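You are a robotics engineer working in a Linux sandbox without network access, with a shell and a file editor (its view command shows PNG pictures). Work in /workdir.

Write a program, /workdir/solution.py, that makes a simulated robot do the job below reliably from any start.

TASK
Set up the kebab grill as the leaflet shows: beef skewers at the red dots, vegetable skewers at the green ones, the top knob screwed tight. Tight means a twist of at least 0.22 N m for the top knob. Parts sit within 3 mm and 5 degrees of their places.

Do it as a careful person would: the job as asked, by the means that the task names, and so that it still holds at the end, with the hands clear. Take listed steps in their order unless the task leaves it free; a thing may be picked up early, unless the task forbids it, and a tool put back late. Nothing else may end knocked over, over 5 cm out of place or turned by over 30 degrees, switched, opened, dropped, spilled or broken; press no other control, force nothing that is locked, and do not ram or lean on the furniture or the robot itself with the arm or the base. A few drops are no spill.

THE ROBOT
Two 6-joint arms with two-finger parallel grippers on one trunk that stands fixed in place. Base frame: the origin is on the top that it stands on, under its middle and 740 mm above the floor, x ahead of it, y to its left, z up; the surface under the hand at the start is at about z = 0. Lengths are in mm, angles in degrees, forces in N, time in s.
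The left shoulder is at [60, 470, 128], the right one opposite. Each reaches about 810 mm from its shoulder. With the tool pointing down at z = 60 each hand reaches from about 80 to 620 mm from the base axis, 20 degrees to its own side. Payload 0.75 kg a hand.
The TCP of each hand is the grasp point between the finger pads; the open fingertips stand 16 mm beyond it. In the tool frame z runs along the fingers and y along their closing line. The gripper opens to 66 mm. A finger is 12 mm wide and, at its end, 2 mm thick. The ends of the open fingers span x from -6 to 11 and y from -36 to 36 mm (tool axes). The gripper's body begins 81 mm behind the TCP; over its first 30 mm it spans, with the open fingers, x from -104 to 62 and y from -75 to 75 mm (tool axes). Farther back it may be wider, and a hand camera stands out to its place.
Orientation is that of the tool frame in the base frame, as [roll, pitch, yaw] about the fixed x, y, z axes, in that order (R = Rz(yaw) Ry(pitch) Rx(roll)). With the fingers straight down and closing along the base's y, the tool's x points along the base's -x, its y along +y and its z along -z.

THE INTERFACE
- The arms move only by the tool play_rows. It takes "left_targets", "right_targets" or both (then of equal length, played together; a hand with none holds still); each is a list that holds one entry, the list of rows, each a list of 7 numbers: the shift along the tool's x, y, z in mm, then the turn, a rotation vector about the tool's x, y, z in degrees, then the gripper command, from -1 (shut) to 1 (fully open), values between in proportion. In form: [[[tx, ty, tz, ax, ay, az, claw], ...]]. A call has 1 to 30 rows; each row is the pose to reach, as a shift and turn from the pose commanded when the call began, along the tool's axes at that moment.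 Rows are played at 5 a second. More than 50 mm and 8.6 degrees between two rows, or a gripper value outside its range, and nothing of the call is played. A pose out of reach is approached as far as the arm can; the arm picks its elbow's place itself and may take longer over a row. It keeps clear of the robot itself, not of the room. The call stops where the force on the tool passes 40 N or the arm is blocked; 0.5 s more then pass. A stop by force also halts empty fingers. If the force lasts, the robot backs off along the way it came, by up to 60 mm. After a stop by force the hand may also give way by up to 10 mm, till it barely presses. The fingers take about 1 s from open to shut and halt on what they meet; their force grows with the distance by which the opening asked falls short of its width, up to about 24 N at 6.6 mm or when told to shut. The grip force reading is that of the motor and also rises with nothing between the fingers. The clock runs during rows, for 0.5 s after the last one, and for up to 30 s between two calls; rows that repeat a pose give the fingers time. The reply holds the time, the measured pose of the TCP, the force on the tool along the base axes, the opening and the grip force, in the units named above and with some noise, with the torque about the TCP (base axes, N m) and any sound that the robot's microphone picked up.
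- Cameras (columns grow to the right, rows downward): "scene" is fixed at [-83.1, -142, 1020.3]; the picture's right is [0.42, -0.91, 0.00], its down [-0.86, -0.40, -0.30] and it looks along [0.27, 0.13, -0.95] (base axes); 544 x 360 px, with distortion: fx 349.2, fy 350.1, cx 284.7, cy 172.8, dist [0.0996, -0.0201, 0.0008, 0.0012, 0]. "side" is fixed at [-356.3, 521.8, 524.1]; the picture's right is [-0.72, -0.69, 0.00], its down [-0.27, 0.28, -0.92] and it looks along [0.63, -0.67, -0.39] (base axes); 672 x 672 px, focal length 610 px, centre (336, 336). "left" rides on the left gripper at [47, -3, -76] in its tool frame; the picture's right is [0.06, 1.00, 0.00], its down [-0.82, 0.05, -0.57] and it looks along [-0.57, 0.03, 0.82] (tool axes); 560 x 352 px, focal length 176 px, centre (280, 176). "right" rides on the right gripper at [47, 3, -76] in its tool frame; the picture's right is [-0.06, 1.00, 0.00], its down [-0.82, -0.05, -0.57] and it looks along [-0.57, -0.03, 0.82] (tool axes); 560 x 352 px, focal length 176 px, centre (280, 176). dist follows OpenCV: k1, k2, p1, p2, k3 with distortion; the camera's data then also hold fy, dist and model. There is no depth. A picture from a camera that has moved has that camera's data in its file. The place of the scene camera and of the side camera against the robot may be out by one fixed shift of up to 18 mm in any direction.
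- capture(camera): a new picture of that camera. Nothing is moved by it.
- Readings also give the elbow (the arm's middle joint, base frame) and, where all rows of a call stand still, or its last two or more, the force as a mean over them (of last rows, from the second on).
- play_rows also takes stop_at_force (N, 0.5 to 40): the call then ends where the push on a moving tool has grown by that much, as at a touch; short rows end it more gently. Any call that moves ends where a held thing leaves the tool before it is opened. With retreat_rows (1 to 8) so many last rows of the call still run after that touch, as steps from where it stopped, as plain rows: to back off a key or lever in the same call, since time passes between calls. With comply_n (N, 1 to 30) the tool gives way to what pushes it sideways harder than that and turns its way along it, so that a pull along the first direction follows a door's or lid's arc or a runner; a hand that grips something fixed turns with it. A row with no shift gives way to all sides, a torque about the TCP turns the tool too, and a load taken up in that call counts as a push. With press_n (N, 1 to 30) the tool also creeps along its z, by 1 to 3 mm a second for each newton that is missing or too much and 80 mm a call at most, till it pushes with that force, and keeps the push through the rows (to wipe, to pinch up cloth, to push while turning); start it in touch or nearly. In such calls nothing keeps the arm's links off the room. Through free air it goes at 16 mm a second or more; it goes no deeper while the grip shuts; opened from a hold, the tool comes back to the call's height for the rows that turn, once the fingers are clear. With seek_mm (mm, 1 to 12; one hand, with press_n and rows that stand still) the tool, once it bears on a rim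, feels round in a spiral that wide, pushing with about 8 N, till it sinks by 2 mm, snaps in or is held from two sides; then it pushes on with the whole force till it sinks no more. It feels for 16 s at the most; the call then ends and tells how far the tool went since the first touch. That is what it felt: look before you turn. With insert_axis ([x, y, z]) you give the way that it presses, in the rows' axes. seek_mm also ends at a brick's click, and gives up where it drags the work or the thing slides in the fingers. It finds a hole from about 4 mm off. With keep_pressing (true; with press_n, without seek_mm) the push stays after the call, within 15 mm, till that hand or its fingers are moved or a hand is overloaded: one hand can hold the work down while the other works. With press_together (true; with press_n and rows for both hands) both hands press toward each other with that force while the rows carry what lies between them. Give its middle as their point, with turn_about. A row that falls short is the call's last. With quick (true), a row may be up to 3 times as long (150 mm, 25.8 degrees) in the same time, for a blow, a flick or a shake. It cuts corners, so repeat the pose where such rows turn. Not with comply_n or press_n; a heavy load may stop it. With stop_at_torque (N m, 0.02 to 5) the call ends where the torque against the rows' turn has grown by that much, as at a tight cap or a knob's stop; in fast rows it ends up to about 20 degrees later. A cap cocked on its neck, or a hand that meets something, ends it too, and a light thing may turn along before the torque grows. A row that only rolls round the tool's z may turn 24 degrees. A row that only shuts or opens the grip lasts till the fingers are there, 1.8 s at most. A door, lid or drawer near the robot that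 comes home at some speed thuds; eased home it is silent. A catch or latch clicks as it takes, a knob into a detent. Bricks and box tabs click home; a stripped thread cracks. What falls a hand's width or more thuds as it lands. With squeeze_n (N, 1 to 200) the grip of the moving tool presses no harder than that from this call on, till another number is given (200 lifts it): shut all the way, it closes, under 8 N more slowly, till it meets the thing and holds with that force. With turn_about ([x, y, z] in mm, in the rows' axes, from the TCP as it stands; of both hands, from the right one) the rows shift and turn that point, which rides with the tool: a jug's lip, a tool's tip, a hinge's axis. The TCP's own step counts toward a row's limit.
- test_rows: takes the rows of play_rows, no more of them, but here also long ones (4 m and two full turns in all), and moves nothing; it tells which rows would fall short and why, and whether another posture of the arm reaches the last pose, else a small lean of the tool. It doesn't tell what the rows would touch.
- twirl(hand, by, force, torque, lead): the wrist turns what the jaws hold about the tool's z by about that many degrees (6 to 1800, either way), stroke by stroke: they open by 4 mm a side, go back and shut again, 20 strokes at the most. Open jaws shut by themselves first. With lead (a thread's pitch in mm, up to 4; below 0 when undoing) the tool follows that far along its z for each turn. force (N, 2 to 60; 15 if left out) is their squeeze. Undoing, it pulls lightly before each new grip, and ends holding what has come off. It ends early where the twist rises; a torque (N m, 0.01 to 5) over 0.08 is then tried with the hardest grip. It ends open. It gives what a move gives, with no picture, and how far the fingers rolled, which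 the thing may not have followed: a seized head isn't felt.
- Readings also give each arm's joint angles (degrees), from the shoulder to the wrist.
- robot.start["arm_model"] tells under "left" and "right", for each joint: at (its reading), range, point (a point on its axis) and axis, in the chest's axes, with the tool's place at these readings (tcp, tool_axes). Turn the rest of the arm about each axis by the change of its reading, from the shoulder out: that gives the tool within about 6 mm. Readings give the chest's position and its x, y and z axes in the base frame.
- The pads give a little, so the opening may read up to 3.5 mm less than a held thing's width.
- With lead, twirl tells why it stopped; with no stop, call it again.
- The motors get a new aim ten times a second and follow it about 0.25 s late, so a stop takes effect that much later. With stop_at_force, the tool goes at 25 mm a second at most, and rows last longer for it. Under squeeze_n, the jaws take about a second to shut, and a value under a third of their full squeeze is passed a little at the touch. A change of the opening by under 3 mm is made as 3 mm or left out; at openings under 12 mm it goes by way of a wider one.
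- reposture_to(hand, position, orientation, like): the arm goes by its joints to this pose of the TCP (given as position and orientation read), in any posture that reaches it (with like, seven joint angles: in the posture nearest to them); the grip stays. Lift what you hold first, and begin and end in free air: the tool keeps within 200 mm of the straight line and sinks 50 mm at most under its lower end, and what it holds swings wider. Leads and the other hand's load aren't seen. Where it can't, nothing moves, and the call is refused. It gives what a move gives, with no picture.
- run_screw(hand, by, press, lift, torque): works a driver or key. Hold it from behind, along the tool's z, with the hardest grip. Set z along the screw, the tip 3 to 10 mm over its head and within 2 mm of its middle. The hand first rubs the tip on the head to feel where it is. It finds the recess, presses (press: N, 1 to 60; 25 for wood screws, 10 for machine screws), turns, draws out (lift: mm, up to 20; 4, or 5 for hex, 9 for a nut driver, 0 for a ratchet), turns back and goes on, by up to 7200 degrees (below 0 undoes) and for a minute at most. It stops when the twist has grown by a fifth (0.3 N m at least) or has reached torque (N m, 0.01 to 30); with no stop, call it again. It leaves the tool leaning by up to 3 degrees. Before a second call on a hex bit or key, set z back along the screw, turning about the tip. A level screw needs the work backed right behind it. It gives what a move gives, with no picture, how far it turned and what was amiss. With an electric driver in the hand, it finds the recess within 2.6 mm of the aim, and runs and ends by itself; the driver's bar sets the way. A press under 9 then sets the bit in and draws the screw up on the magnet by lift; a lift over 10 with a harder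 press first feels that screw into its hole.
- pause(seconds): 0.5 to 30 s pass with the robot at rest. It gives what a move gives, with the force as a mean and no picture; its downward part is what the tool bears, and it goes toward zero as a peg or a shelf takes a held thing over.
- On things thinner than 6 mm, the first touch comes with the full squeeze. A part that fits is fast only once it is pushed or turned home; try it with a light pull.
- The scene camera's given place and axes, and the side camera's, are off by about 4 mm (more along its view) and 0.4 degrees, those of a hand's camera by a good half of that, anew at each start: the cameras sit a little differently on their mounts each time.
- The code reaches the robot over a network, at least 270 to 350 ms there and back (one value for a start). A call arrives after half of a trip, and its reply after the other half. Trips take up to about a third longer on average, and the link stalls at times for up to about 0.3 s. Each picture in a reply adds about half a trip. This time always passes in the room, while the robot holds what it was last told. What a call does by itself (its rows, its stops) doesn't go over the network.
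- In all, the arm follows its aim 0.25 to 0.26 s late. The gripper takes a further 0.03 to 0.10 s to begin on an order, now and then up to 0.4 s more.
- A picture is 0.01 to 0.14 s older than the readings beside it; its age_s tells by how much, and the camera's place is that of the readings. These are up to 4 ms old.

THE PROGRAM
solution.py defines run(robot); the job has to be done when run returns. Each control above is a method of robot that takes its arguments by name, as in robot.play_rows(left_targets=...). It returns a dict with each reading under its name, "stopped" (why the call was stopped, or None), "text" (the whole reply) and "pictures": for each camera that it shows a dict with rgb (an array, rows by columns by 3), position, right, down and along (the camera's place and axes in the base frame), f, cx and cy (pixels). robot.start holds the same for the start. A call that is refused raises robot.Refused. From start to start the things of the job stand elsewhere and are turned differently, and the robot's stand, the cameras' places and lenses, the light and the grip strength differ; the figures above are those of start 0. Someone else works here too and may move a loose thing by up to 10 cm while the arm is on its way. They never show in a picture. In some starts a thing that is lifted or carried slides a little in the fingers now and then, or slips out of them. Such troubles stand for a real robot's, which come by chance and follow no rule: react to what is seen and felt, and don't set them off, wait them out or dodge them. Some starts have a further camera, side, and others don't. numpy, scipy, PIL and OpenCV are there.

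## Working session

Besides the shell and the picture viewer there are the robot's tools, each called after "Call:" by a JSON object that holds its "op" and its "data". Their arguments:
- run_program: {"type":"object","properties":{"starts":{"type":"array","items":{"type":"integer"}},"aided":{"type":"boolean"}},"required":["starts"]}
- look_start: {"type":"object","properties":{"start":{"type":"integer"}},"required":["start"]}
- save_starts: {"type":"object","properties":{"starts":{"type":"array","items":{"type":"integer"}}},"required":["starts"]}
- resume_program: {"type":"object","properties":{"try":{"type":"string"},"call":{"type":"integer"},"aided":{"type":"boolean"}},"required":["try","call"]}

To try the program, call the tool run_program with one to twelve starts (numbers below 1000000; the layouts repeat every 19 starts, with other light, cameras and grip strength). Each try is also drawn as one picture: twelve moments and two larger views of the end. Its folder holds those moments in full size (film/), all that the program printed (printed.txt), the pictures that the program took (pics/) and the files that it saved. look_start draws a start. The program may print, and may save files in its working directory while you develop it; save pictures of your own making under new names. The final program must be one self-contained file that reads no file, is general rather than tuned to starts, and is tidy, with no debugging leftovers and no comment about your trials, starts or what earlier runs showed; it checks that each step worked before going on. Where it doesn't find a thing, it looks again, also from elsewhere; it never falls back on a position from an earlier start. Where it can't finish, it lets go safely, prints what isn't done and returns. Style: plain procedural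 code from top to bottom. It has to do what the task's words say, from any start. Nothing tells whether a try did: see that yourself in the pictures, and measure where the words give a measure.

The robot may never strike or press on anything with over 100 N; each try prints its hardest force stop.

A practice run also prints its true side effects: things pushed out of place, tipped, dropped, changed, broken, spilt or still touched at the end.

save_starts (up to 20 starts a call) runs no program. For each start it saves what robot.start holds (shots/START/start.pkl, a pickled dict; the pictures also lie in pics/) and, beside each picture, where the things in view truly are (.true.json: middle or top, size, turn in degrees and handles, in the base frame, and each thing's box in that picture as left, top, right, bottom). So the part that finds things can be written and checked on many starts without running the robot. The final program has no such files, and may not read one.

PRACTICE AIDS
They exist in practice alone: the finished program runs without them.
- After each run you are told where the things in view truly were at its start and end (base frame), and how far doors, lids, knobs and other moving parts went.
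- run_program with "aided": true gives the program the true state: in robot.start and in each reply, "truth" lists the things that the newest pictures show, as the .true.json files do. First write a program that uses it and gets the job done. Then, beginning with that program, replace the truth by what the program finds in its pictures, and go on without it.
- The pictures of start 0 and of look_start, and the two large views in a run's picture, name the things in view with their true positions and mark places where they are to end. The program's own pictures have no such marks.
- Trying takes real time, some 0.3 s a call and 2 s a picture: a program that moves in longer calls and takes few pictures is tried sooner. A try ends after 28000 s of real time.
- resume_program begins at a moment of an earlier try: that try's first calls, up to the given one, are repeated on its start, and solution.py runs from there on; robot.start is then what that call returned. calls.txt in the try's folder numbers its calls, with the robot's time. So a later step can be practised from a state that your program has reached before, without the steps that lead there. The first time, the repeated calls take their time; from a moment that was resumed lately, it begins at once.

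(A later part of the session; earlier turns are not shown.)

```bash
cd /workdir && cat src/h_work.py
```

```text
# ---------------------------------------------------------------- taking and setting parts

# height of the fingers' lowest corner on the part, how far they reach past its axis, its width, room to open, tilts by preference
GRASPS = {"collar": (1.5, 5, 56, 10, (53, 46, 57)), "guard": (141, 12, 45, 21, (50, 60, 40, 70)),
          "cup": (19, 11, 20, 24, (25, 33, 15, 42, 50)), "star": (5.5, 6, 25, 22, (20, 30, 10, 40, 50)),
          "knob": (3, 8, 33, 22, (20, 10, 28, 36)), **{k: (156, 12, 9.6, 26, (25, 35, 15, 45, 55)) for k in SKEWERS}}
# height of the part's foot on the grill, how far above that it meets its guide, and how far above it comes in
SEATS = {"collar": (45, 175, 222), "guard": (56, 10, 214), "cup": (45, 12, 28), "star": (220, 34, 48), "knob": (247, 8, 24),
         **{k: (60, 27, 42) for k in SKEWERS}}
AZIMUTHS = rad(np.arange(0, 360, 10))
# how much better it is to have the camera above the fingers than under them
OVERHEAD = {"collar": 0, "guard": 8, "cup": 3, "star": 0, "knob": 4, **{k: -12 for k in SKEWERS}}
BACK, LIFT, PITCH = 45.0, 45.0, 1.25
# the skewers are all left leaning the same way round the post, and the star is turned to meet them
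LEAN, STAR_TURN = rad(2.0), rad(5.0)


def grasp_pose(kind, tilt, roll, azimuth=0.0):
    """The tool's pose in the frame of the part that it holds."""
    low, past = GRASPS[kind][:2]
    return frame([0, 0, low + past * np.cos(tilt) + 6 * np.sin(tilt)], tool_axes(azimuth, tilt, roll)) @ frame([0, 0, past - 16])


def room_for(h, T, opening, skip=()):
    """How much room the arm has at each of these tool poses; the fingertips may come closer than the rest."""
    balls = hand_balls(opening)
    balls[:, 3] -= np.clip(balls[:, 2] + 20, 0, 30) * 0.3
    q = ik(h, T).reshape(-1, 6)
    return np.minimum(clearance(h, q, balls, tuple(skip) + (OTHER[h],)), 8 + joint_room(h, q)).reshape(T.shape[:-2])


def all_grasps(kind):
    """Tool poses on a part by tilt, by side of the camera and by azimuth."""
    return np.array([[grasp_pose(kind, rad(tilt), roll, AZIMUTHS) for roll in (0, np.pi)] for tilt in GRASPS[kind][4]])


def room_to_take(h, part, G):
    width, spare = GRASPS[part["kind"]][2:4]
    T = part["T"] @ G
    return room_for(h, np.stack([T, T @ frame([0, 0, -BACK]), raised(T, LIFT)]), width + spare, [part["name"]]).min(0)


def room_to_set(h, kind, T, top):
    poses = [T @ frame([0, 0, -BACK])] + [raised(T, z) for z in np.linspace(0, top, 2 + top // 70)]
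    return room_for(h, np.stack(poses), GRASPS[kind][2] + 0.75 * GRASPS[kind][3]).min(0)


def seat_of(kind, place):
    """Where a part belongs: on the post, or on the peg of that number."""
    return grill["T"] @ frame(polar(0 if place is None else PEGS, (place or 0) * np.pi / 3, SEATS[kind][0]))


def choose_move(loose, places):
    """Takes the place that is hardest to fill, and gives it with the best part, hand and grasp, and the room that the arm has."""
    kind = loose[0]["kind"]
    G = all_grasps(kind)
    take = np.array([[room_to_take(h, part, G) for h in HANDS] for part in loose])[..., None]
    q = np.array([[ik(h, part["T"] @ G) for h in HANDS] for part in loose])[..., None, :]
    liking = np.array([0, OVERHEAD[kind]])[:, None, None] - max(OVERHEAD[kind], 0) - 1.5 * np.arange(len(G))[:, None, None, None]
    liking = liking + 0.03 * np.minimum(take, 40) - 0.5 * np.abs(q[..., 3])
    choices = []
    for place in places:
        T = seat_of(kind, place) @ G
        room = np.minimum(take, np.array([room_to_set(h, kind, T, SEATS[kind][2]) for h in HANDS])[..., None, :])
        if kind == "star":
            room = np.where(np.abs(wrap(AZIMUTHS[:, None] - AZIMUTHS, np.pi / 3)) < 0.01, room, -99)
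        swirl = np.abs(q[..., 5] - np.array([ik(h, T)[..., None, :, 5] for h in HANDS]))
        worth = np.minimum(room, 18) + 3 * np.minimum(room - 6, 0) + liking - 3 * np.maximum(swirl - 2, 0)
        k = np.unravel_index(np.argmax(worth), worth.shape)
        choices.append((np.maximum(worth.max((1, 2, 3, 4, 5)), 0).sum(), place, loose[k[0]], HANDS[k[1]], G[k[2:5]], room[k]))
    return min(choices, key=lambda c: c[0])[1:]


def hold(h, part, G):
    """Notes the tool's pose on the part that it holds."""
    part["grasp"] = G
    balls = part_balls(part["kind"])
    arms[h]["load"] = np.c_[apply(inv(G), balls[:, :3]), balls[:, 3]]


def holding(h, part):
    return abs(arms[h]["opening"] + 1.5 - GRASPS[part["kind"]][2]) < 4.5


def food_edges(view, C):
    """Edges between the pieces of food on a skewer, as the camera at C in its frame sees them."""
    a, z = np.meshgrid(bearing(C[:3, 3]) + np.linspace(-0.7, 0.7, 9), np.arange(45, 150, 0.2), indexing="ij")
    P = polar(11, a, z)
    edges = np.dstack([P, polar(1, a + np.pi / 2), 0 * P + UP, 0 * P]).reshape(-1, 12)
    uv, normal, strength = edge_profiles(view, C, edges, 0)
    fall, strength = sample(view["rgb"], uv - normal) - sample(view["rgb"], uv + normal), strength[:, 1].reshape(a.shape)
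    edges[:, 9:] = unit(fall)
    return edges[((strength == ndimage.maximum_filter1d(strength, 35)) & (strength > 7)).ravel()]


def take(h, part, G):
    """Goes for the part, with a look from above and one from near, and lifts it."""
    kind, arm, views = part["kind"], arms[h], []
    width, spare = GRASPS[kind][2:4]
    park(OTHER[h])
    set_grip(h, width + spare)
    for lifts in ((80, 55, 30), (0,)):
        qs = ik(h, np.array([raised(part["T"] @ G @ frame([0, 0, -BACK]), z) for z in lifts]))
        if not any(travel(h, q) for q in qs[clearance(h, qs) > (12 if lifts[0] else 0)][:1]):
            if lifts[0]:
                continue
            trouble("there is no way to the " + kind)
        views.append(look(h))
        T, share = locate(views[-1:], kind, part["T"], 14 if len(views) == 1 else 5)
        log("locate", part["name"], share, T[:3, 3] - part["T"][:3, 3])
        if share < (0.4 if kind in SKEWERS else 0.55):
            trouble("the %s isn't where it was" % kind)
        part["T"] = locate(views, kind, T, 3)[0] if len(views) > 1 else T
        mark_part(part)
    log("both", part["T"][:3, 3] - T[:3, 3])
    T = part["T"]
    glide(h, T @ G @ frame([0, 0, -BACK + 10]), 0.3)
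    glide(h, T @ G, 0.3)
    settle(h, (0, 0, 8), 1.2, 3)
    miss = miss_at(h, (0, 0, 8))
    if norm(miss) > 6:
        trouble("the fingers don't get round the " + kind)
    set_grip(h, 0)
    log("shut", miss, arm["opening"], bot["reply"][h + "_grasp_force"])
    if not holding(h, part):
        trouble("the %s isn't caught" % kind)
    view = look(h) if kind in SKEWERS else None
    G = inv(T) @ (view["tool"] if view else arm["T"])
    aside = apply(inv(G), [0, 0, GRASPS[kind][0] + 8])[1] * G[:3, 1]
    G = (nudge(np.r_[0, 0, 0, np.cross(UP, aside) / GRASPS[kind][0]]) if view else frame(aside)) @ G
    part["food"] = food_edges(view, G @ arm["mount"]) if view else np.zeros((0, 12))
    del posts[part["name"]]
    hold(h, part, G)
    glide(h, raised(fk(h, arm["goal"]), LIFT), 0.25)


def measure_hold(h, part):
    """Looks how the part sits in the fingers; returns the picture."""
    if not holding(h, part):
        trouble("the %s has left the fingers" % part["kind"])
    kind, G, view = part["kind"], part["grasp"], look(h)
    pinch = frame(apply(G, [0, 0, 16 - GRASPS[kind][1]]) * UP, turn(2, bearing(G[:3, 1]) - np.pi / 2))

    def model(C):
        return np.vstack([part_edges(kind, C), part["food"]])

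    step, tip = (1.5, 3.0) if kind == "star" else (1.0, 1.0) if kind in SKEWERS + ("guard",) else (0.75, 2.5)
    x, z, pitch, yaw = (a.ravel() for a in np.meshgrid(np.arange(-4.5 // step, 5 // step + 1) * step, np.arange(-12, 4.1, 1.5),
                                                       rad(np.arange(-15, 15.1, tip)), rad(np.arange(-16, 17, 2) if kind == "star" else 0)))
    poses = view["tool"] @ inv(G) @ pinch @ frame(np.c_[x, 0 * x, z], turn(1, pitch) @ turn(2, yaw)) @ inv(pinch)
    score = edge_scores(view, model(G @ arms[h]["mount"]), inv(view["T"]) @ poses)
    spread = [1.0, 0.3, 1.0] + ([0.03] * 3 if kind == "star" else [0.008, 0.008 if kind == "knob" else 0.02, 1e-4])
    T, share = best_fit([view], model, poses, score, 0.004 * np.hypot(x, z) + (0.6 if kind == "knob" else 0.25) * np.abs(pitch), pinch, spread, 7)
    log("hold", kind, share, *(lambda D: (D[:3, 3], deg(rotvec(D[:3, :3]))))(inv(pinch) @ G @ inv(view["tool"]) @ T @ pinch))
    view.update(kind=kind, G0=G, G1=inv(T) @ view["tool"], holder=view["tool"], food=part["food"], share=share)
    if share > 0.45:
        hold(h, part, inv(T) @ view["tool"])
    return view


def check_base(view, h):
    """Follows small shifts of the base in a hand's picture; False if the base isn't where it was."""
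    for *centre, r in arms[h]["load"]:
        cover(view, centre + r * np.vstack([np.eye(3), -np.eye(3)]) * 1.3, 2, arms[h]["mount"])
    B = grill["T"]
    shot = view, lambda u: inv(B @ nudge(np.r_[u[:3], 0, 0, u[3]])) @ view["T"], base_edges
    u, _, share, count = fit([shot], np.zeros(4), [0.8, 0.8, 0.4, 0.005])
    log("base", share, count, u * [1, 1, 1, 57])
    if share > 0.6 and count > 14:
        grill["T"] = B @ nudge([u[0], u[1], 0, 0, 0, u[3]])
        mark_base()
    return share > 0.4 or count < 25


def bring(h, part, seats, top):
    """Carries the part to above that one of the seats which suits the arm best, and gives its number."""
    room = room_to_set(h, part["kind"], seats @ part["grasp"], top)
    qs = ik(h, raised(seats @ part["grasp"], top))
    worth = np.minimum(room, 20) - 0.5 * np.abs(qs[:, 3]) - 0.3 * np.abs(qs - arms[h]["q"]).sum(1)
    best = [k for k in np.argsort(-worth)[:3] if room[k] > 1]
    for level in (True, False):
        for k in best:
            log("bring", level, room[k], deg(qs[k]))
            if travel(h, qs[k], 14, level):
                return k
    trouble("there is no way to the place of the " + part["kind"])


def foot_height(h, part, seat):
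    return apply(inv(seat) @ arms[h]["T"], inv(part["grasp"])[:3, 3])[2]


def sink(h, part, seat, z, pace=0.15):
    """Sends the part's foot to that height over the seat; gives the height that it gets to."""
    glide(h, raised(seat @ part["grasp"], z), pace)
    log("  at", float(z), apply(inv(seat) @ arms[h]["T"], inv(part["grasp"])[:3, 3]), bot["reply"][h + "_force"])
    return foot_height(h, part, seat)


def wiggle(h, part, seat, z):
    """Circles and twists the part, ever wider, where it bears at that height; True as soon as it sinks."""
    a = np.arange(19) * np.pi / 6
    for size in (1.5, 3.0, 4.5, 6.0):
        ways = frame(polar(size * np.minimum(1, np.minimum(a, a[::-1])), 1.3 * a, z - 8), turn(2, rad(1.5 * size) * np.sin(a)))
        play(h, ik(h, seat @ ways @ part["grasp"]))
        log("  wiggle", size, foot_height(h, part, seat), bot["reply"][h + "_force"])
        if foot_height(h, part, seat) < z - 3:
            return True
    return False


def lower(h, part, seat, entry, top):
    """Lowers the part onto its guide and down till it bears; False, with the part raised again, if it doesn't go home."""
    kind, foot = part["kind"], inv(part["grasp"])[:3, 3]
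    if top > entry + 25:
        sink(h, part, seat, top, 0.2)
        settle(h, foot, 1.5, 2)
    levels = [*np.linspace(top, entry + 6, 2 + (top - entry) // 24)[1:], *np.linspace(entry - 11, -7, 1 + int(np.ceil(max(entry - 4, 0) / 22)))]
    for level in levels:
        aim = seat @ frame(R=turn(2, STAR_TURN * (kind == "star" and level > 15)))
        z = sink(h, part, aim, level)
        if level == entry + 6:
            settle(h, foot, 0.7, 4)
        elif z > max(level + 7, 5):
            if kind in SKEWERS or not wiggle(h, part, aim, z):
                break
            z = sink(h, part, aim, level)
    else:
        if z < -3.5:
            z = sink(h, part, seat, -13)
        if -6 < z < 5:
            sink(h, part, seat, z - 0.5)
            return True
    sink(h, part, seat, top, 0.3)
    return False


def release(h, part):
    width, spare = GRASPS[part["kind"]][2:4]
    set_grip(h, width + 0.75 * spare, 2)
    arms[h]["load"] = np.zeros((0, 4))
    glide(h, fk(h, arms[h]["goal"]) @ frame([0, 0, -BACK]), 0.3)


def knob_poses(seat, G, a, z):
    return seat @ frame(polar(0, a, z), turn(2, a)) @ G


def stroke_room(h, seat, G):
    """Whether the arm can go on turning the knob, at each of the azimuths."""
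    T = knob_poses(seat, G, AZIMUTHS, 0)
    q = ik(h, T)
    room = room_for(h, np.stack([T, raised(T, -12)]), 48, ["knob"]).min(0)
    return (room > 9) & (np.abs(q - np.roll(q, 1, 0)).max(1) < 0.6)


def stroke_length(fits, k):
    """How many steps the knob can be turned clockwise from azimuth k."""
    return max(int(np.argmin(np.r_[np.roll(fits[::-1], k + 1)[:30], False])) - 1, 0)


def screw_down(seat, z):
    """Turns the knob down the stud, stroke by stroke, till it is tight."""
    ways = [(h, grasp_pose("knob", rad(tilt), 0)) for h in HANDS for tilt in (20, 28)]
    lengths = np.array([[stroke_length(fits, k) for k in range(36)] for fits in (stroke_room(h, seat, G) for h, G in ways)])
    i, k = np.unravel_index(np.argmax(lengths - np.array([0, 2, 0, 2])[:, None]), lengths.shape)
    (h, G), high, low = ways[i], AZIMUTHS[k], AZIMUTHS[k] - lengths[i, k] * AZIMUTHS[1]
    arm, middle = arms[h], (high + low) / 2
    log("range", deg(low), deg(high), z, i)
    park(OTHER[h])
    set_grip(h, 52)
    if not travel(h, ik(h, knob_poses(seat, G, middle, z) @ frame([0, 0, -BACK]))):
        trouble("there is no way back to the knob")
    T, share = locate([look(h)], "knob", raised(seat, z), 3, 3.0)
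    log("knob at", share, apply(inv(seat), T[:3, 3]))
    glide(h, knob_poses(seat, G, middle, z), 0.3)
    bot["hand"] = h
    for stroke in range(int(14 * 2 * np.pi / (high - low))):
        follow(h, ik(h, knob_poses(seat, G, np.linspace(low if stroke else middle, high, 60), z)), 1.15)
        settle(h, (0, 0, 8), 1.5, 2)
        if stroke % 3 == 0:
            T, share = locate([look(h)], "knob", raised(seat, z), 3, 3.0)
            log("knob at", share, apply(inv(seat), T[:3, 3]))
        set_grip(h, 0)
        drop = PITCH * (high - low) / (2 * np.pi)
        stopped = follow(h, ik(h, knob_poses(seat, G, np.linspace(high, low, 60), np.linspace(z, z - drop, 60))), 1.0, stop_at_torque=0.2)
        z = max(z - drop, -12)
        log("stroke", stroke, stopped, z, apply(inv(seat), apply(arm["T"], inv(G)[:3, 3])), bot["reply"][h + "_force"], 100 * np.array(bot["reply"][h + "_moment"]), arm["opening"])
        if stopped:
            return True
        set_grip(h, 46)
    return False


def mount(place, part, h, G, room):
    kind = part["kind"]
    _, entry, top = SEATS[kind]
    log("MOUNT", part["name"], place, h, room, deg(np.arccos(-G[2, 2])), "under" if G[2, 0] < 0 else "over", deg(ik(h, part["T"] @ G)))
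    if room < 1:
        trouble("there is no room to take the " + kind)
    take(h, part, G)
    turns = frame(R=turn(2, AZIMUTHS[::6] if kind == "star" else AZIMUTHS))
    spin = turns[bring(h, part, seat_of(kind, place) @ turns, top)]
    for attempt in range(8 if kind in SKEWERS else 3):
        check_base(measure_hold(h, part), h)
        seat = seat_of(kind, place) @ spin
        aside = polar(5.5, bearing(seat[:3, :3] @ part["grasp"][:3, 2]) + np.pi * attempt + attempt // 2 * np.pi / 3) * (kind in SKEWERS and attempt > 1)
        if lower(h, part, frame(aside) @ seat, entry, top):
            break
    else:
        trouble("the %s doesn't go on" % kind)
    if kind == "knob":
        z = foot_height(h, part, seat) - 1.5
        release(h, part)
        posts["knob"] = np.array([[*seat[:2, 3], 17, seat[2, 3], seat[2, 3] + 22]])
        checkpoint("knob on")
        tight = screw_down(seat, z)
        log("TIGHT", tight)
        part.update(T=seat, placed=True, place=place)
        return
    if kind in SKEWERS:
        pivot = raised(seat, 13)[:3, 3]
        outward = unit((pivot - grill["T"][:3, 3]) * [1, 1, 0])
        glide(h, nudge(np.r_[pivot, -LEAN * outward]) @ frame(-pivot) @ raised(seat, foot_height(h, part, seat)) @ part["grasp"], 0.1)
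    release(h, part)
    view = look(h)
    T, share = locate([view], kind, seat, 9, 0.7)
    log("PLACED", part["name"], share, apply(frame(R=turn(2, -(place or 0) * np.pi / 3)) @ inv(seat_of(kind, place)), T[:3, 3]))
    part.update(T=seat, placed=True, place=place)
    grill["on"][part["name"]] = [[*apply(inv(grill["T"]), seat[:3, 3])[:2], r, SEATS[kind][0] + foot, SEATS[kind][0] + top] for r, foot, top in SHAPES[kind]]
    mark_base()
    check_base(view, h)


def let_go(h, part):
    """Opens the hand and backs it away."""
    if len(arms[h]["load"]) and holding(h, part):
        trouble("still held")
    log("LET GO", arms[h]["T"][:3, 3], look(h)["n"])
    arms[h]["load"] = np.zeros((0, 4))
    set_grip(h, GRASPS[part["kind"]][2] + GRASPS[part["kind"]][3])
    glide(h, fk(h, arms[h]["goal"]) @ frame([0, 0, -BACK]), 0.3)
    set_grip(h, FULL)


def find_again(part):
    """Looks for a part that isn't where it was."""
    for h in HANDS:
        park(h)
    views = [look("scene")]
    views[0]["T"] = bot["scene"]
    for h in HANDS:
        eyes = part["T"][:3, 3] * [1, 1, 0] + polar(dice.uniform(0, 200, 400), dice.uniform(-np.pi, np.pi, 400), dice.uniform(280, 380, 400))
        qs = viewpoints(h, part["T"][:3, 3] * [1, 1, 0], eyes, dice.uniform(-np.pi, np.pi, 400), 20)
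        good = np.flatnonzero(clearance(h, qs) > 30)
        if len(good) and travel(h, qs[good[np.argmin(norm(eyes[good, :2] - part["T"][:2, 3], axis=1))]]):
            views.append(look(h))
            park(h)
    found = find_standing(views, part["kind"], 1, taken_places(part)) if part["kind"] not in SKEWERS else []
    log("AGAIN", part["name"], [T[:3, 3] - part["T"][:3, 3] for T in found])
    if not found:
        trouble("the %s isn't found" % part["kind"])
    part["T"] = found[0]
    mark_part(part)


STEPS = (("collar", [None]), ("guard", [None]), ("cup", range(6)), (SKEWERS[0], (1, 3, 5)), (SKEWERS[1], (0, 2, 4)), ("star", [None]), ("knob", [None]))


def assemble():
    for kind, places in STEPS:
        for attempt in range(len(places) + 4):
            free = [k for k in places if k not in [p["place"] for p in parts if p["kind"] == kind and p["placed"]]]
            if not free:
                break
            place, part, h, G, room = choose_move([p for p in parts if p["kind"] == kind and not p["placed"]], free)
            try:
                mount(place, part, h, G, room)
            except RuntimeError as why:
                log("TROUBLE", why)
                checkpoint("trouble")
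                let_go(h, part)
                find_again(part)
            checkpoint(part["name"])
        else:
            trouble("the %s fails again and again" % kind)
```

```bash
cd /workdir && cat src/x_dev.py src/y_full.py src/y_exp2.py t58.py lib.py fake.py dry.py t28.py mk.sh
```

```text
import pickle, time, traceback, base64
LOG=[]; META=[]; COUNT={'calls':0,'pics':0}
np.set_printoptions(precision=1,suppress=True,linewidth=200)
def log(*a):
    if len(LOG)%10==0: open('log.txt','w').write('\n'.join(LOG)+'\n')
    LOG.append('%d %.0fs p%d '%(COUNT['calls'],bot['reply']['clock'],COUNT['pics'])+' '.join('%.2f'%x if isinstance(x,(float,np.floating)) else str(np.array(x)).replace('\n','') if isinstance(x,list) else str(x) for x in a))
class Spy:
    def __init__(s,r): s.r=r; s.start=r.start; s.Refused=r.Refused
    def __getattr__(s,n):
        def f(**k):
            COUNT['calls']+=1; COUNT['pics']+=n=='capture'
            o=getattr(s.r,n)(**k)
            if n!='capture':
                if o.get('stopped') or n not in('play_rows','pause','reposture_to'): log(n,'|',o.get('stopped'),'|',o['text'][:400] if n!='play_rows' else '')
                TRACE.append((COUNT['calls'],n,{a:b for a,b in o.items() if a not in('pictures','truth')}))
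            else:
                TRUTH[COUNT['pics']]=o.get('truth')
                if COUNT['pics']==1: log('keys',str(list(o)))
            return o
        return f
TRACE=[]; TRUTH={}; STATES={}
_look=look
def look(camera):
    v=_look(camera); v['n']=COUNT['pics']; v['opening']=arms[camera]['opening'] if camera in HANDS else 0; META.append(v)
    if len(META)>26: [META[-27].pop(k,None) for k in ('rgb','open','shades','slope')]
    return v
def checkpoint(tag):
    STATES[COUNT['calls']]=pickle.dumps(dict(arms=arms,posts=posts,slabs=slabs,grill={k:x for k,x in grill.items()},parts=parts,count=COUNT,bot={k:x for k,x in bot.items() if k not in('robot','reply')})); log('CHECKPOINT',tag)
def restore(robot,blob):
    S=pickle.loads(base64.b64decode(blob)); bot['robot']=robot
    for d,k in ((arms,'arms'),(posts,'posts'),(slabs,'slabs'),(grill,'grill'),(COUNT,'count')): d.clear(); d.update(S[k])
    bot.update(S['bot']); parts[:]=S['parts']; COUNT['pics']=0; call('pause',seconds=0.5)
def run(robot):
    t0=time.time()
    try: dev_main(Spy(robot))
    except Exception: LOG.append(traceback.format_exc()[-900:]); print(LOG[-1][-90:])
    finally:
        open('log.txt','w').write('\n'.join(LOG)+'\n')
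        keep=[{k:x for k,x in v.items() if k not in('rgb','open','shades','scores','slope')} for v in META]
        pickle.dump(dict(views=keep,arms=arms,grill=grill,parts=parts,posts=posts,trace=TRACE,truth=TRUTH,states=STATES),open('out.pkl','wb'))
        import resource; R=resource.getrusage(0); print('real %.0f cpu %.0f+%.0f MB %d'%(time.time()-t0,R.ru_utime,R.ru_stime,R.ru_maxrss/1000))
def dev_main(robot):
    wake(robot); stand_clear(); survey(); log('survey',' '.join('%s%d,%d'%(p['name'][:2],*p['T'][:2,3]) for p in parts)); checkpoint('survey')
    assemble()
    h=bot['hand']; arm=arms[h]; T0=arm['T']; B=grill['T']
    for k in range(0,12):
        play(h,[ik(h,B@frame(R=turn(2,rad(-3*k)))@inv(B)@T0)]*3); m=bot['reply'][h+'_moment']
        log('more',3*k,100*np.array(m),deg(arm['goal']-arm['q']),deg(rotvec(arm['T'][:3,:3]@T0[:3,:3].T)),arm['opening'],bot['reply']['text'].count('sound'))
        if m[2]>0.6: break
    set_grip(h,50,2); arm['load']=np.zeros((0,4)); renew_aim(h); glide(h,arm['T']@frame([0,0,-BACK])); check_base(look(h),h); park(h); look('scene')
def free_spots(radius):
    at = GRID[::8, ::8].reshape(-1, 3)
    at = at[(at[:, 0] > 120) & (at[:, 0] < 450) & (np.abs(at[:, 1]) < 330)]
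    room = gap_to_posts(at[:, None] + 5 * UP, 0, np.vstack(list(posts.values())))
    return at[np.argsort(-room)[:12]]
def side_look(h,part,P,n=1):
    o=OTHER[h]; T=arms[h]['T']@inv(part['grasp']); y=arms[h]['T'][:3,1]
    sweep=np.vstack([arm_posts(h),arm_posts(h,ik(h,raised(arms[h]['T'],-50)@frame([0,0,-BACK])))]); sweep[:,3]-=25
    walls=walls_round(T); posts['sweep']=sweep[sweep[:,2]>8]
    for k in range(n):
        v=peer(o,apply(T,P),walls,(100,260),[(-5,40),(25,50),(0,20)][k],lambda w:0.05+(w@y)**2)
        if v: v.update(kind=part['kind'],G1=part['grasp'],holder=v['tools'][h],side=True)
        else: log('no side look')
    del posts['sweep']
def pick(kind,places):
    place,part,h,G,room=choose_move([p for p in parts if p['kind']==kind and not p['placed']],places)
    log('MOUNT',part['name'],place,h,room); take(h,part,G); return place,part,h
def group_a():
    for kind,places in (('collar',[None]),('guard',[None]),('cup',[1]),('cup',[4]),('cup',[2])):
        mount(*choose_move([p for p in parts if p['kind']==kind and not p['placed']],places))
    turns=frame(R=turn(2,AZIMUTHS))
    for kind,place in ((SKEWERS[0],1),(SKEWERS[1],4),(SKEWERS[1],2),('knob',None)):
        place,part,h=pick(kind,[place]); _,entry,top=SEATS[kind]
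        seat=seat_of(kind,place)@turns[bring(h,part,seat_of(kind,place)@turns,top)]
        measure_hold(h,part)
        P=np.array([[x,y,z] for x,y in ((8,0),(-8,0),(0,8),(0,-8)) for z in ((-15,0,15,30) if kind!='knob' else (-10,0,8))])
        side_look(h,part,P,2)
        ok=lower(h,part,seat,entry,top); log('lowered',ok)
        v=look(OTHER[h]); v.update(kind=kind,G1=part['grasp'],holder=v['tools'][h],side=True)
        if kind=='knob': measure_hold(h,part)
        if not ok:
            park(OTHER[h]); drop(h,part,25,0); continue
        release(h,part); part.update(T=seat,placed=True,place=place)
        grill["on"][part["name"]] = [[*apply(inv(grill["T"]), seat[:3, 3])[:2], r, SEATS[kind][0] + foot, SEATS[kind][0] + top] for r, foot, top in SHAPES[kind]]; mark_base()
        look(OTHER[h]); look(h)
def drop(h,part,height,tilt):
    seats=(frame(free_spots(60))[:,None]@frame(R=turn(2,AZIMUTHS[::2]))).reshape(-1,4,4)
    k=bring(h,part,seats,height+30); T=raised(seats[k],height+(30 if tilt else 0))@part['grasp']
    glide(h,T)
    for a in (tilt,-tilt,tilt/2,-tilt/2,0):
        if clearance(h,line(h,T,T@frame(R=turn(1,rad(a))))).min()>3: glide(h,T@frame(R=turn(1,rad(a))),0.8); break
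    log('DROP',part['name'],a,seats[k][:3,3]); set_grip(h,FULL,4); log(bot['reply']['text'][-150:].replace('\n',';')); arms[h]['load']=np.zeros((0,4)); part['placed']=True; part['place']=9
    glide(h,fk(h,arms[h]['goal'])@frame([0,0,-BACK])); park(h); look('scene')
    name=part['kind'].split()[0]; ts=[np.array(t['centre']) for t in TRUTH[COUNT['pics']] if name in t['name']]
    ts=[t for t in ts if all(norm(t[:2]-p['T'][:2,3])>12 for p in parts if p is not part and p['kind']==part['kind'])]
    at=min(ts,key=lambda t:norm(t-seats[k][:3,3])) if ts else seats[k][:3,3]; log('lies',at); at=at*[1,1,0]
    posts[part['name']]=np.array([[*at[:2],95 if part['kind'] in SKEWERS+('guard','star') else 35,0,50]]); part['T']=frame(at)
    for k in range(2):
        size=90 if part['kind'] in SKEWERS+('guard',) else 40
        v=look_down(at,10,size) if k==0 else peer(hh,at+polar(size,np.arange(6.),10),walls_round(frame(at)),(150,300),(35,55))
        if k==0: hh=v['hand'] if v else h
        if v: v.update(fallen=part['kind'])
def group_b():
    for kind,height,tilt in (('cup',110,70),(SKEWERS[0],25,0),('knob',170,60),('cup',150,50),('collar',130,60),(SKEWERS[1],40,0),('guard',5,25),('cup',60,80)):
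        try:
            place,part,h=pick(kind,[None if kind in('knob','collar','guard') else 0]); drop(h,part,height,tilt)
        except RuntimeError as why:
            log('TROUBLE',why)
            for h in HANDS: arms[h]['load']=np.zeros((0,4)); set_grip(h,FULL,3); park(h)
def dev_main(robot):
    wake(robot); stand_clear(); survey(); log('survey',' '.join('%s%d,%d'%(p['name'][:2],*p['T'][:2,3]) for p in parts)); checkpoint('survey')
    (group_a if int(robot.start['left_position'][0]*10)%2 else group_b)()
from lib import *
FOOD = {SKEWERS[0]: ((40, 62), (69, 91), (98, 120), (127, 149)), SKEWERS[1]: ((40, 58), (76, 99), (116, 140))}
def food_map(view, kind):
    r, g, b = np.moveaxis(np.log(view["rgb"] + 6), -1, 0)
    tint = np.minimum(r - g, r - 2 * g + b) if kind == SKEWERS[0] else 1.5 * np.minimum(g - r, g - b)
    return np.clip((tint - 0.15) / 0.3, 0, 1)
def facing(view, poses, u, z):
    """Picture places of points beside the axes of the poses, in planes that face the camera."""
    axis = poses[:, None, :3, 2]
    side = unit(np.cross(axis, view["T"][:3, 3] - poses[:, None, :3, 3]))
    return project(view, poses[:, None, :3, 3] + u.reshape(-1, 1) * side + z.reshape(-1, 1) * axis)
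def food_scores(view, kind, poses):
    u, z = np.meshgrid(np.arange(-20, 21, 2.5), np.arange(28, 150, 2.5))
    inside = np.any([(z > a) & (z < b) for a, b in FOOD[kind]], 0)
    weight = (np.where(inside, np.cos(u * np.pi / 25), -0.6 * (np.abs(u) < 11)) * (175 - z)).ravel()
    image = np.dstack([food_map(view, kind) * view["open"], view["open"]]); out=[]
    for T in np.array_split(poses, 1 + len(poses) // 200):
        food, seen = np.moveaxis(sample(image, facing(view, T, u, z)), -1, 0)
        out.append(food @ weight / np.maximum(seen @ np.maximum(weight, 0), 0.4 * np.maximum(weight, 0).sum()))
    return np.concatenate(out)
def rod_scores(view, poses):
    u, z = np.meshgrid([-2.8, 0, 2.8], np.arange(6, 32, 1.5))
    left, rod, right = np.moveaxis(sample(view["rgb"], facing(view, poses, u, z)).reshape(len(poses), -1, 3, 3), 2, 0)
    return norm(np.median(2 * rod - left - right, 1), axis=-1) - norm(np.median(left - right, 1), axis=-1)
def swung(view, T, pivot, angles, rises):
    axis = unit(np.cross(T[:3, 2], np.cross(view["T"][:3, 3] - T[:3, 3], T[:3, 2]))) @ T[:3, :3]
    return T @ frame(pivot * UP, Rotation.from_rotvec(angles[:, None] * axis).as_matrix()) @ frame(np.outer(rises - pivot, UP))
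if __name__=='__main__':
  for s in (47,49):
    O=load_run('runs/010_start%d'%s)
    for n,v in O['V'].items():
        if v.get('side') and v['kind']!='knob':
            T=v['holder']@inv(v['G1']); t0=time.time()
            d,dz=(a.ravel() for a in np.meshgrid(np.arange(-36,36.1,1),np.arange(-12,12.1,1.5)))
            sc=food_scores(v,v['kind'],swung(v,T,165,d/165,dz)); k=np.argmax(sc)
            dd=d[k]+np.arange(-4,4.1,.25); r=rod_scores(v,swung(v,T,165,dd/165,0*dd+dz[k])); j=np.argmax(r*np.exp(-.5*((dd-d[k])/2.5)**2))
            print(s,n,'food %.2f d %.1f dz %.1f | next %.2f | rod %.0f d %.1f'%(sc[k],d[k],dz[k],sc[(np.abs(d-d[k])>12)].max(),r[j],dd[j]),'%.2fs'%(time.time()-t0))
import glob,pickle,sys,time
exec(''.join(open(f).read() for f in sorted(glob.glob('/workdir/src/[a-h]_*.py'))))
from v import sheet
np.set_printoptions(precision=2,suppress=True,linewidth=200)
def draw(v,T,e,scale=3,crop=None,dim=True):
    im=cv2.resize(np.clip(v['rgb']*((0.7+0.3*v['open'][...,None]) if dim else 1),0,255).astype(np.uint8),None,fx=scale,fy=scale,interpolation=cv2.INTER_CUBIC)
    if e is not None and len(e):
        for p in (project(v,e[:,:3],T)+.5)*scale-.5: cv2.circle(im,(int(round(p[0])),int(round(p[1]))),1 if scale>2 else 0,(255,0,255),-1)
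    if crop is not None:
        pad=400*scale; im=np.pad(im,((pad,pad),(pad,pad),(0,0))); x0,y0=[int(np.clip(c,-380,700)*scale)+pad for c in crop[:2]]
        im=im[y0:y0+int((crop[3]-crop[1])*scale),x0:x0+int((crop[2]-crop[0])*scale)]
    return np.ascontiguousarray(im)
def load_out(d):
    O=pickle.load(open(d+'/out.pkl','rb'))
    for v in O.get('views',[]): v['rgb']=v['rgb'].astype(np.float32); v['open']=v['open'].astype(np.float32)
    return O
def load_run(d):
    from PIL import Image
    O=pickle.load(open(d+'/out.pkl','rb')); files=sorted(f for f in glob.glob(d+'/pics/*.png') if not f.split('/')[-1].startswith('000'))
    V={}
    for v,f in zip(O['views'],files):
        v['rgb']=np.asarray(Image.open(f).convert('RGB'),np.float32); v['open']=np.ones(v['rgb'].shape[:2],np.float32); V[v['n']]=v
        if 'hand' in v: cover_fingers(v,O['arms'][v['hand']]['mount'],v['opening'])
    O['V']=V; return O
def held_pic(v,scale=2,crop=(140,20,420,300),G='G1'):
    if G in v:
        C=v[G]@inv(v['holder'])@v['T']; return draw(v,C,np.vstack([part_edges(v['kind'],C),v.get('food',np.zeros((0,12)))]),scale,crop,False)
    return draw(v,None,None,scale,crop,False)
posts['mast']=np.array([[0,0,55,0,110.]])
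# offline robot: perfect joints, checks the row limits; pictures are blank
import json
def truth(s):
    th={}
    for f in glob.glob('/workdir/shots/%d/pics/*.true.json'%(s%19)):
        for t in json.load(open(f))['things']: th[(t['name'],tuple(t['centre']))]=t
    return list(th.values())
class Fake:
    class Refused(Exception): pass
    def __init__(s,n,scene=None):
        s.start=pickle.load(open('/workdir/shots/%d/start.pkl'%n,'rb')); s.start['truth']=truth(n); s.scene=scene
        s.cmd={h:read_pose(s.start,h) for h in HANDS}; s.mount={h:inv(s.cmd[h])@make_view(s.start['pictures'][h])['T'] for h in HANDS}
        s.open={h:66. for h in HANDS}; s.clock=0; s.calls=0; s.pics=0; s.width={h:0 for h in HANDS}; s.way={h:np.zeros(6) for h in HANDS}
        s.q={h:ik(h,s.cmd[h]) for h in HANDS}
    def step(s,h,T):
        qc=ik(h,T); assert norm(fk(h,qc)[:3,3]-T[:3,3])<0.1,'out of reach'
        assert np.abs(qc-s.q[h]).max()<0.5,'jump'
        g=weight_torques(h,qc); c=qc+GIVE*g; b=STICK+[0,rad(.065)*abs(g[1]),0,0,0,0]; s.q[h]=np.clip(s.q[h],c-b,c+b)
    def reply(s):
        r={'clock':s.clock,'stopped':None,'text':''}; s.calls+=1
        for h in HANDS:
            T=fk(h,s.q[h]); r.update({h+'_position':T[:3,3].tolist(),h+'_orientation':Rotation.from_matrix(T[:3,:3]).as_euler('xyz',degrees=True).tolist(),h+'_opening':max(s.open[h],s.width[h]),h+'_force':[0,0,0],h+'_moment':[0,0,0],h+'_grasp_force':0})
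        return r
    def play_rows(s,left_targets=None,right_targets=None,**k):
        for h,t in (('left',left_targets),('right',right_targets)):
            if t is None: continue
            rows=np.array(t[0]); assert 1<=len(rows)<=30,len(rows); prev=s.cmd[h]
            for r in rows:
                T=s.cmd[h]@frame(r[:3],Rotation.from_rotvec(rad(r[3:6])).as_matrix()); D=inv(prev)@T; w=deg(rotvec(D[:3,:3]))
                assert norm(D[:3,3])<=50 and norm(w)<=8.6 and -1<=r[6]<=1,('row too long',norm(D[:3,3]),w)
                prev=T; s.step(h,T)
            s.cmd[h]=prev; s.open[h]=(rows[-1,6]+1)*33; s.clock+=.2*len(rows)+.9
        return s.reply()
    def reposture_to(s,hand,position,orientation):
        s.cmd[hand]=frame(position,Rotation.from_euler('xyz',orientation,degrees=True).as_matrix()); s.step(hand,s.cmd[hand]); s.clock+=1.7
        return s.reply()
    def pause(s,seconds): s.clock+=seconds; return s.reply()
    def capture(s,camera):
        p=dict(s.start['pictures'][camera]); s.pics+=1
        if camera in HANDS:
            T=fk(camera,s.q[camera])@s.mount[camera]; p.update(position=T[:3,3],right=T[:3,0],down=T[:3,1],along=T[:3,2])
        elif s.scene is not None: p=s.scene
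        return {'pictures':{camera:p}}
exec(open('t28.py').read().split("if __name__")[0])
OUT=[]
def log(*a):
    if a[0]=='MOUNT': OUT.append('%s:%s%d%s/%d'%(a[1][:2],a[3][0],round(a[5]),a[6][0],a[4]))
    if a[0]=='bring' and not a[1]: OUT.append('FREE')
    if a[0]=='TROUBLE': OUT.append('TROUBLE %s'%a[1]); raise Exception(a[1])
    if a[0]=='first': OUT.append('first %d'%a[2])
    if a[0]=='range': OUT.append('range %d'%(a[2]-a[1]))
def checkpoint(t): pass
locate=lambda v,k,T,*a:(T,1.0)
measure_hold=lambda h,p:None
check_base=lambda v,h:True
holding=lambda h,p:True
food_edges=lambda v,C:np.zeros((0,12))
_fh=foot_height
foot_height=lambda h,p,s:max(_fh(h,p,s),0)
if __name__=='__main__':
  for s in map(int,sys.argv[1:]):
    R=setup(s); OUT.clear(); t0=time.time()
    if not any(p['kind']=='star' for p in parts): add_part('star',frame([560,170,0]))
    try: assemble()
    except Exception as e:
        import traceback; OUT.append(traceback.format_exc()[-300:])
    print(s,' '.join(OUT),'sim %.0f cpu %.0fs'%(R.clock,time.time()-t0),flush=True)
# planning over all layouts with the true places
exec(open('lib.py').read()); exec(open('fake.py').read())
K={'heater collar':'collar','heater guard':'guard','drip cup':'cup','top star':'star','beef skewer':'beef skewer','vegetable skewer':'vegetable skewer'}
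def setup(s):
    posts.clear(); slabs.clear(); parts.clear(); grill['on']={"post": [[0, 0, 12, 0, POST_TOP]]}
    R=Fake(s); wake(R); stand_clear(); del slabs['tall'],slabs['unknown']
    slabs['leaflet']=frame([490,-180,0],turn(1,rad(28)))@frame([100,0,160]),np.array([100,230,170])
    seen=[]
    for t in truth(s):
        c=np.array(t['centre'][:2]+[0.])
        if any(n==t['name'] and norm(c-p)<10 for n,p in seen): continue
        seen.append((t['name'],c))
        if 'base' in t['name']: grill['T']=frame(c,turn(2,dice.uniform(0,2)))
        elif t['name'] in K: add_part(K[t['name']],frame(c+UP*(12 if 'skewer' in t['name'] else 0)))
    add_part('knob',frame([430,-110,0])); mark_base()
    posts['rack']=np.array([[*p['T'][:2,3],11,0,38] for p in parts if p['kind'] in SKEWERS])
    return R
def log(*a): pass
if __name__=='__main__':
  for s in map(int,sys.argv[1:]):
    setup(s); out=[]; t0=time.time()
    for kind,ks in (('collar',[None]),('guard',[None]),('cup',range(6)),(SKEWERS[0],(1,3,5)),(SKEWERS[1],(0,2,4)),('star',[None]),('knob',[None])):
        seats=[seat_of(kind,k) for k in ks]
        while seats:
            loose=[p for p in parts if p['kind']==kind and not p['placed']]
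            if not loose: break
            seat,part,h,G,room=choose_move(loose,seats); seats=[x for x in seats if x is not seat]; part['placed']=True
            out.append('%s:%s%d%s/%d'%(kind[:2],h[0],round(deg(np.arccos(-G[2,2]))),'u' if G[2,0]<0 else 'o',room))
            grill["on"][part["name"]] = [[*apply(inv(grill["T"]), seat[:3, 3])[:2], r, SEATS[kind][0] + foot, SEATS[kind][0] + top] for r, foot, top in SHAPES[kind]]; mark_base()
    print(s,' '.join(out),'%.0fs'%(time.time()-t0),flush=True)
#!/bin/bash
cd /workdir && cat src/[a-h]_*.py "$@" > solution.py && python -c "import ast;ast.parse(open('solution.py').read())" && wc -l solution.py
```

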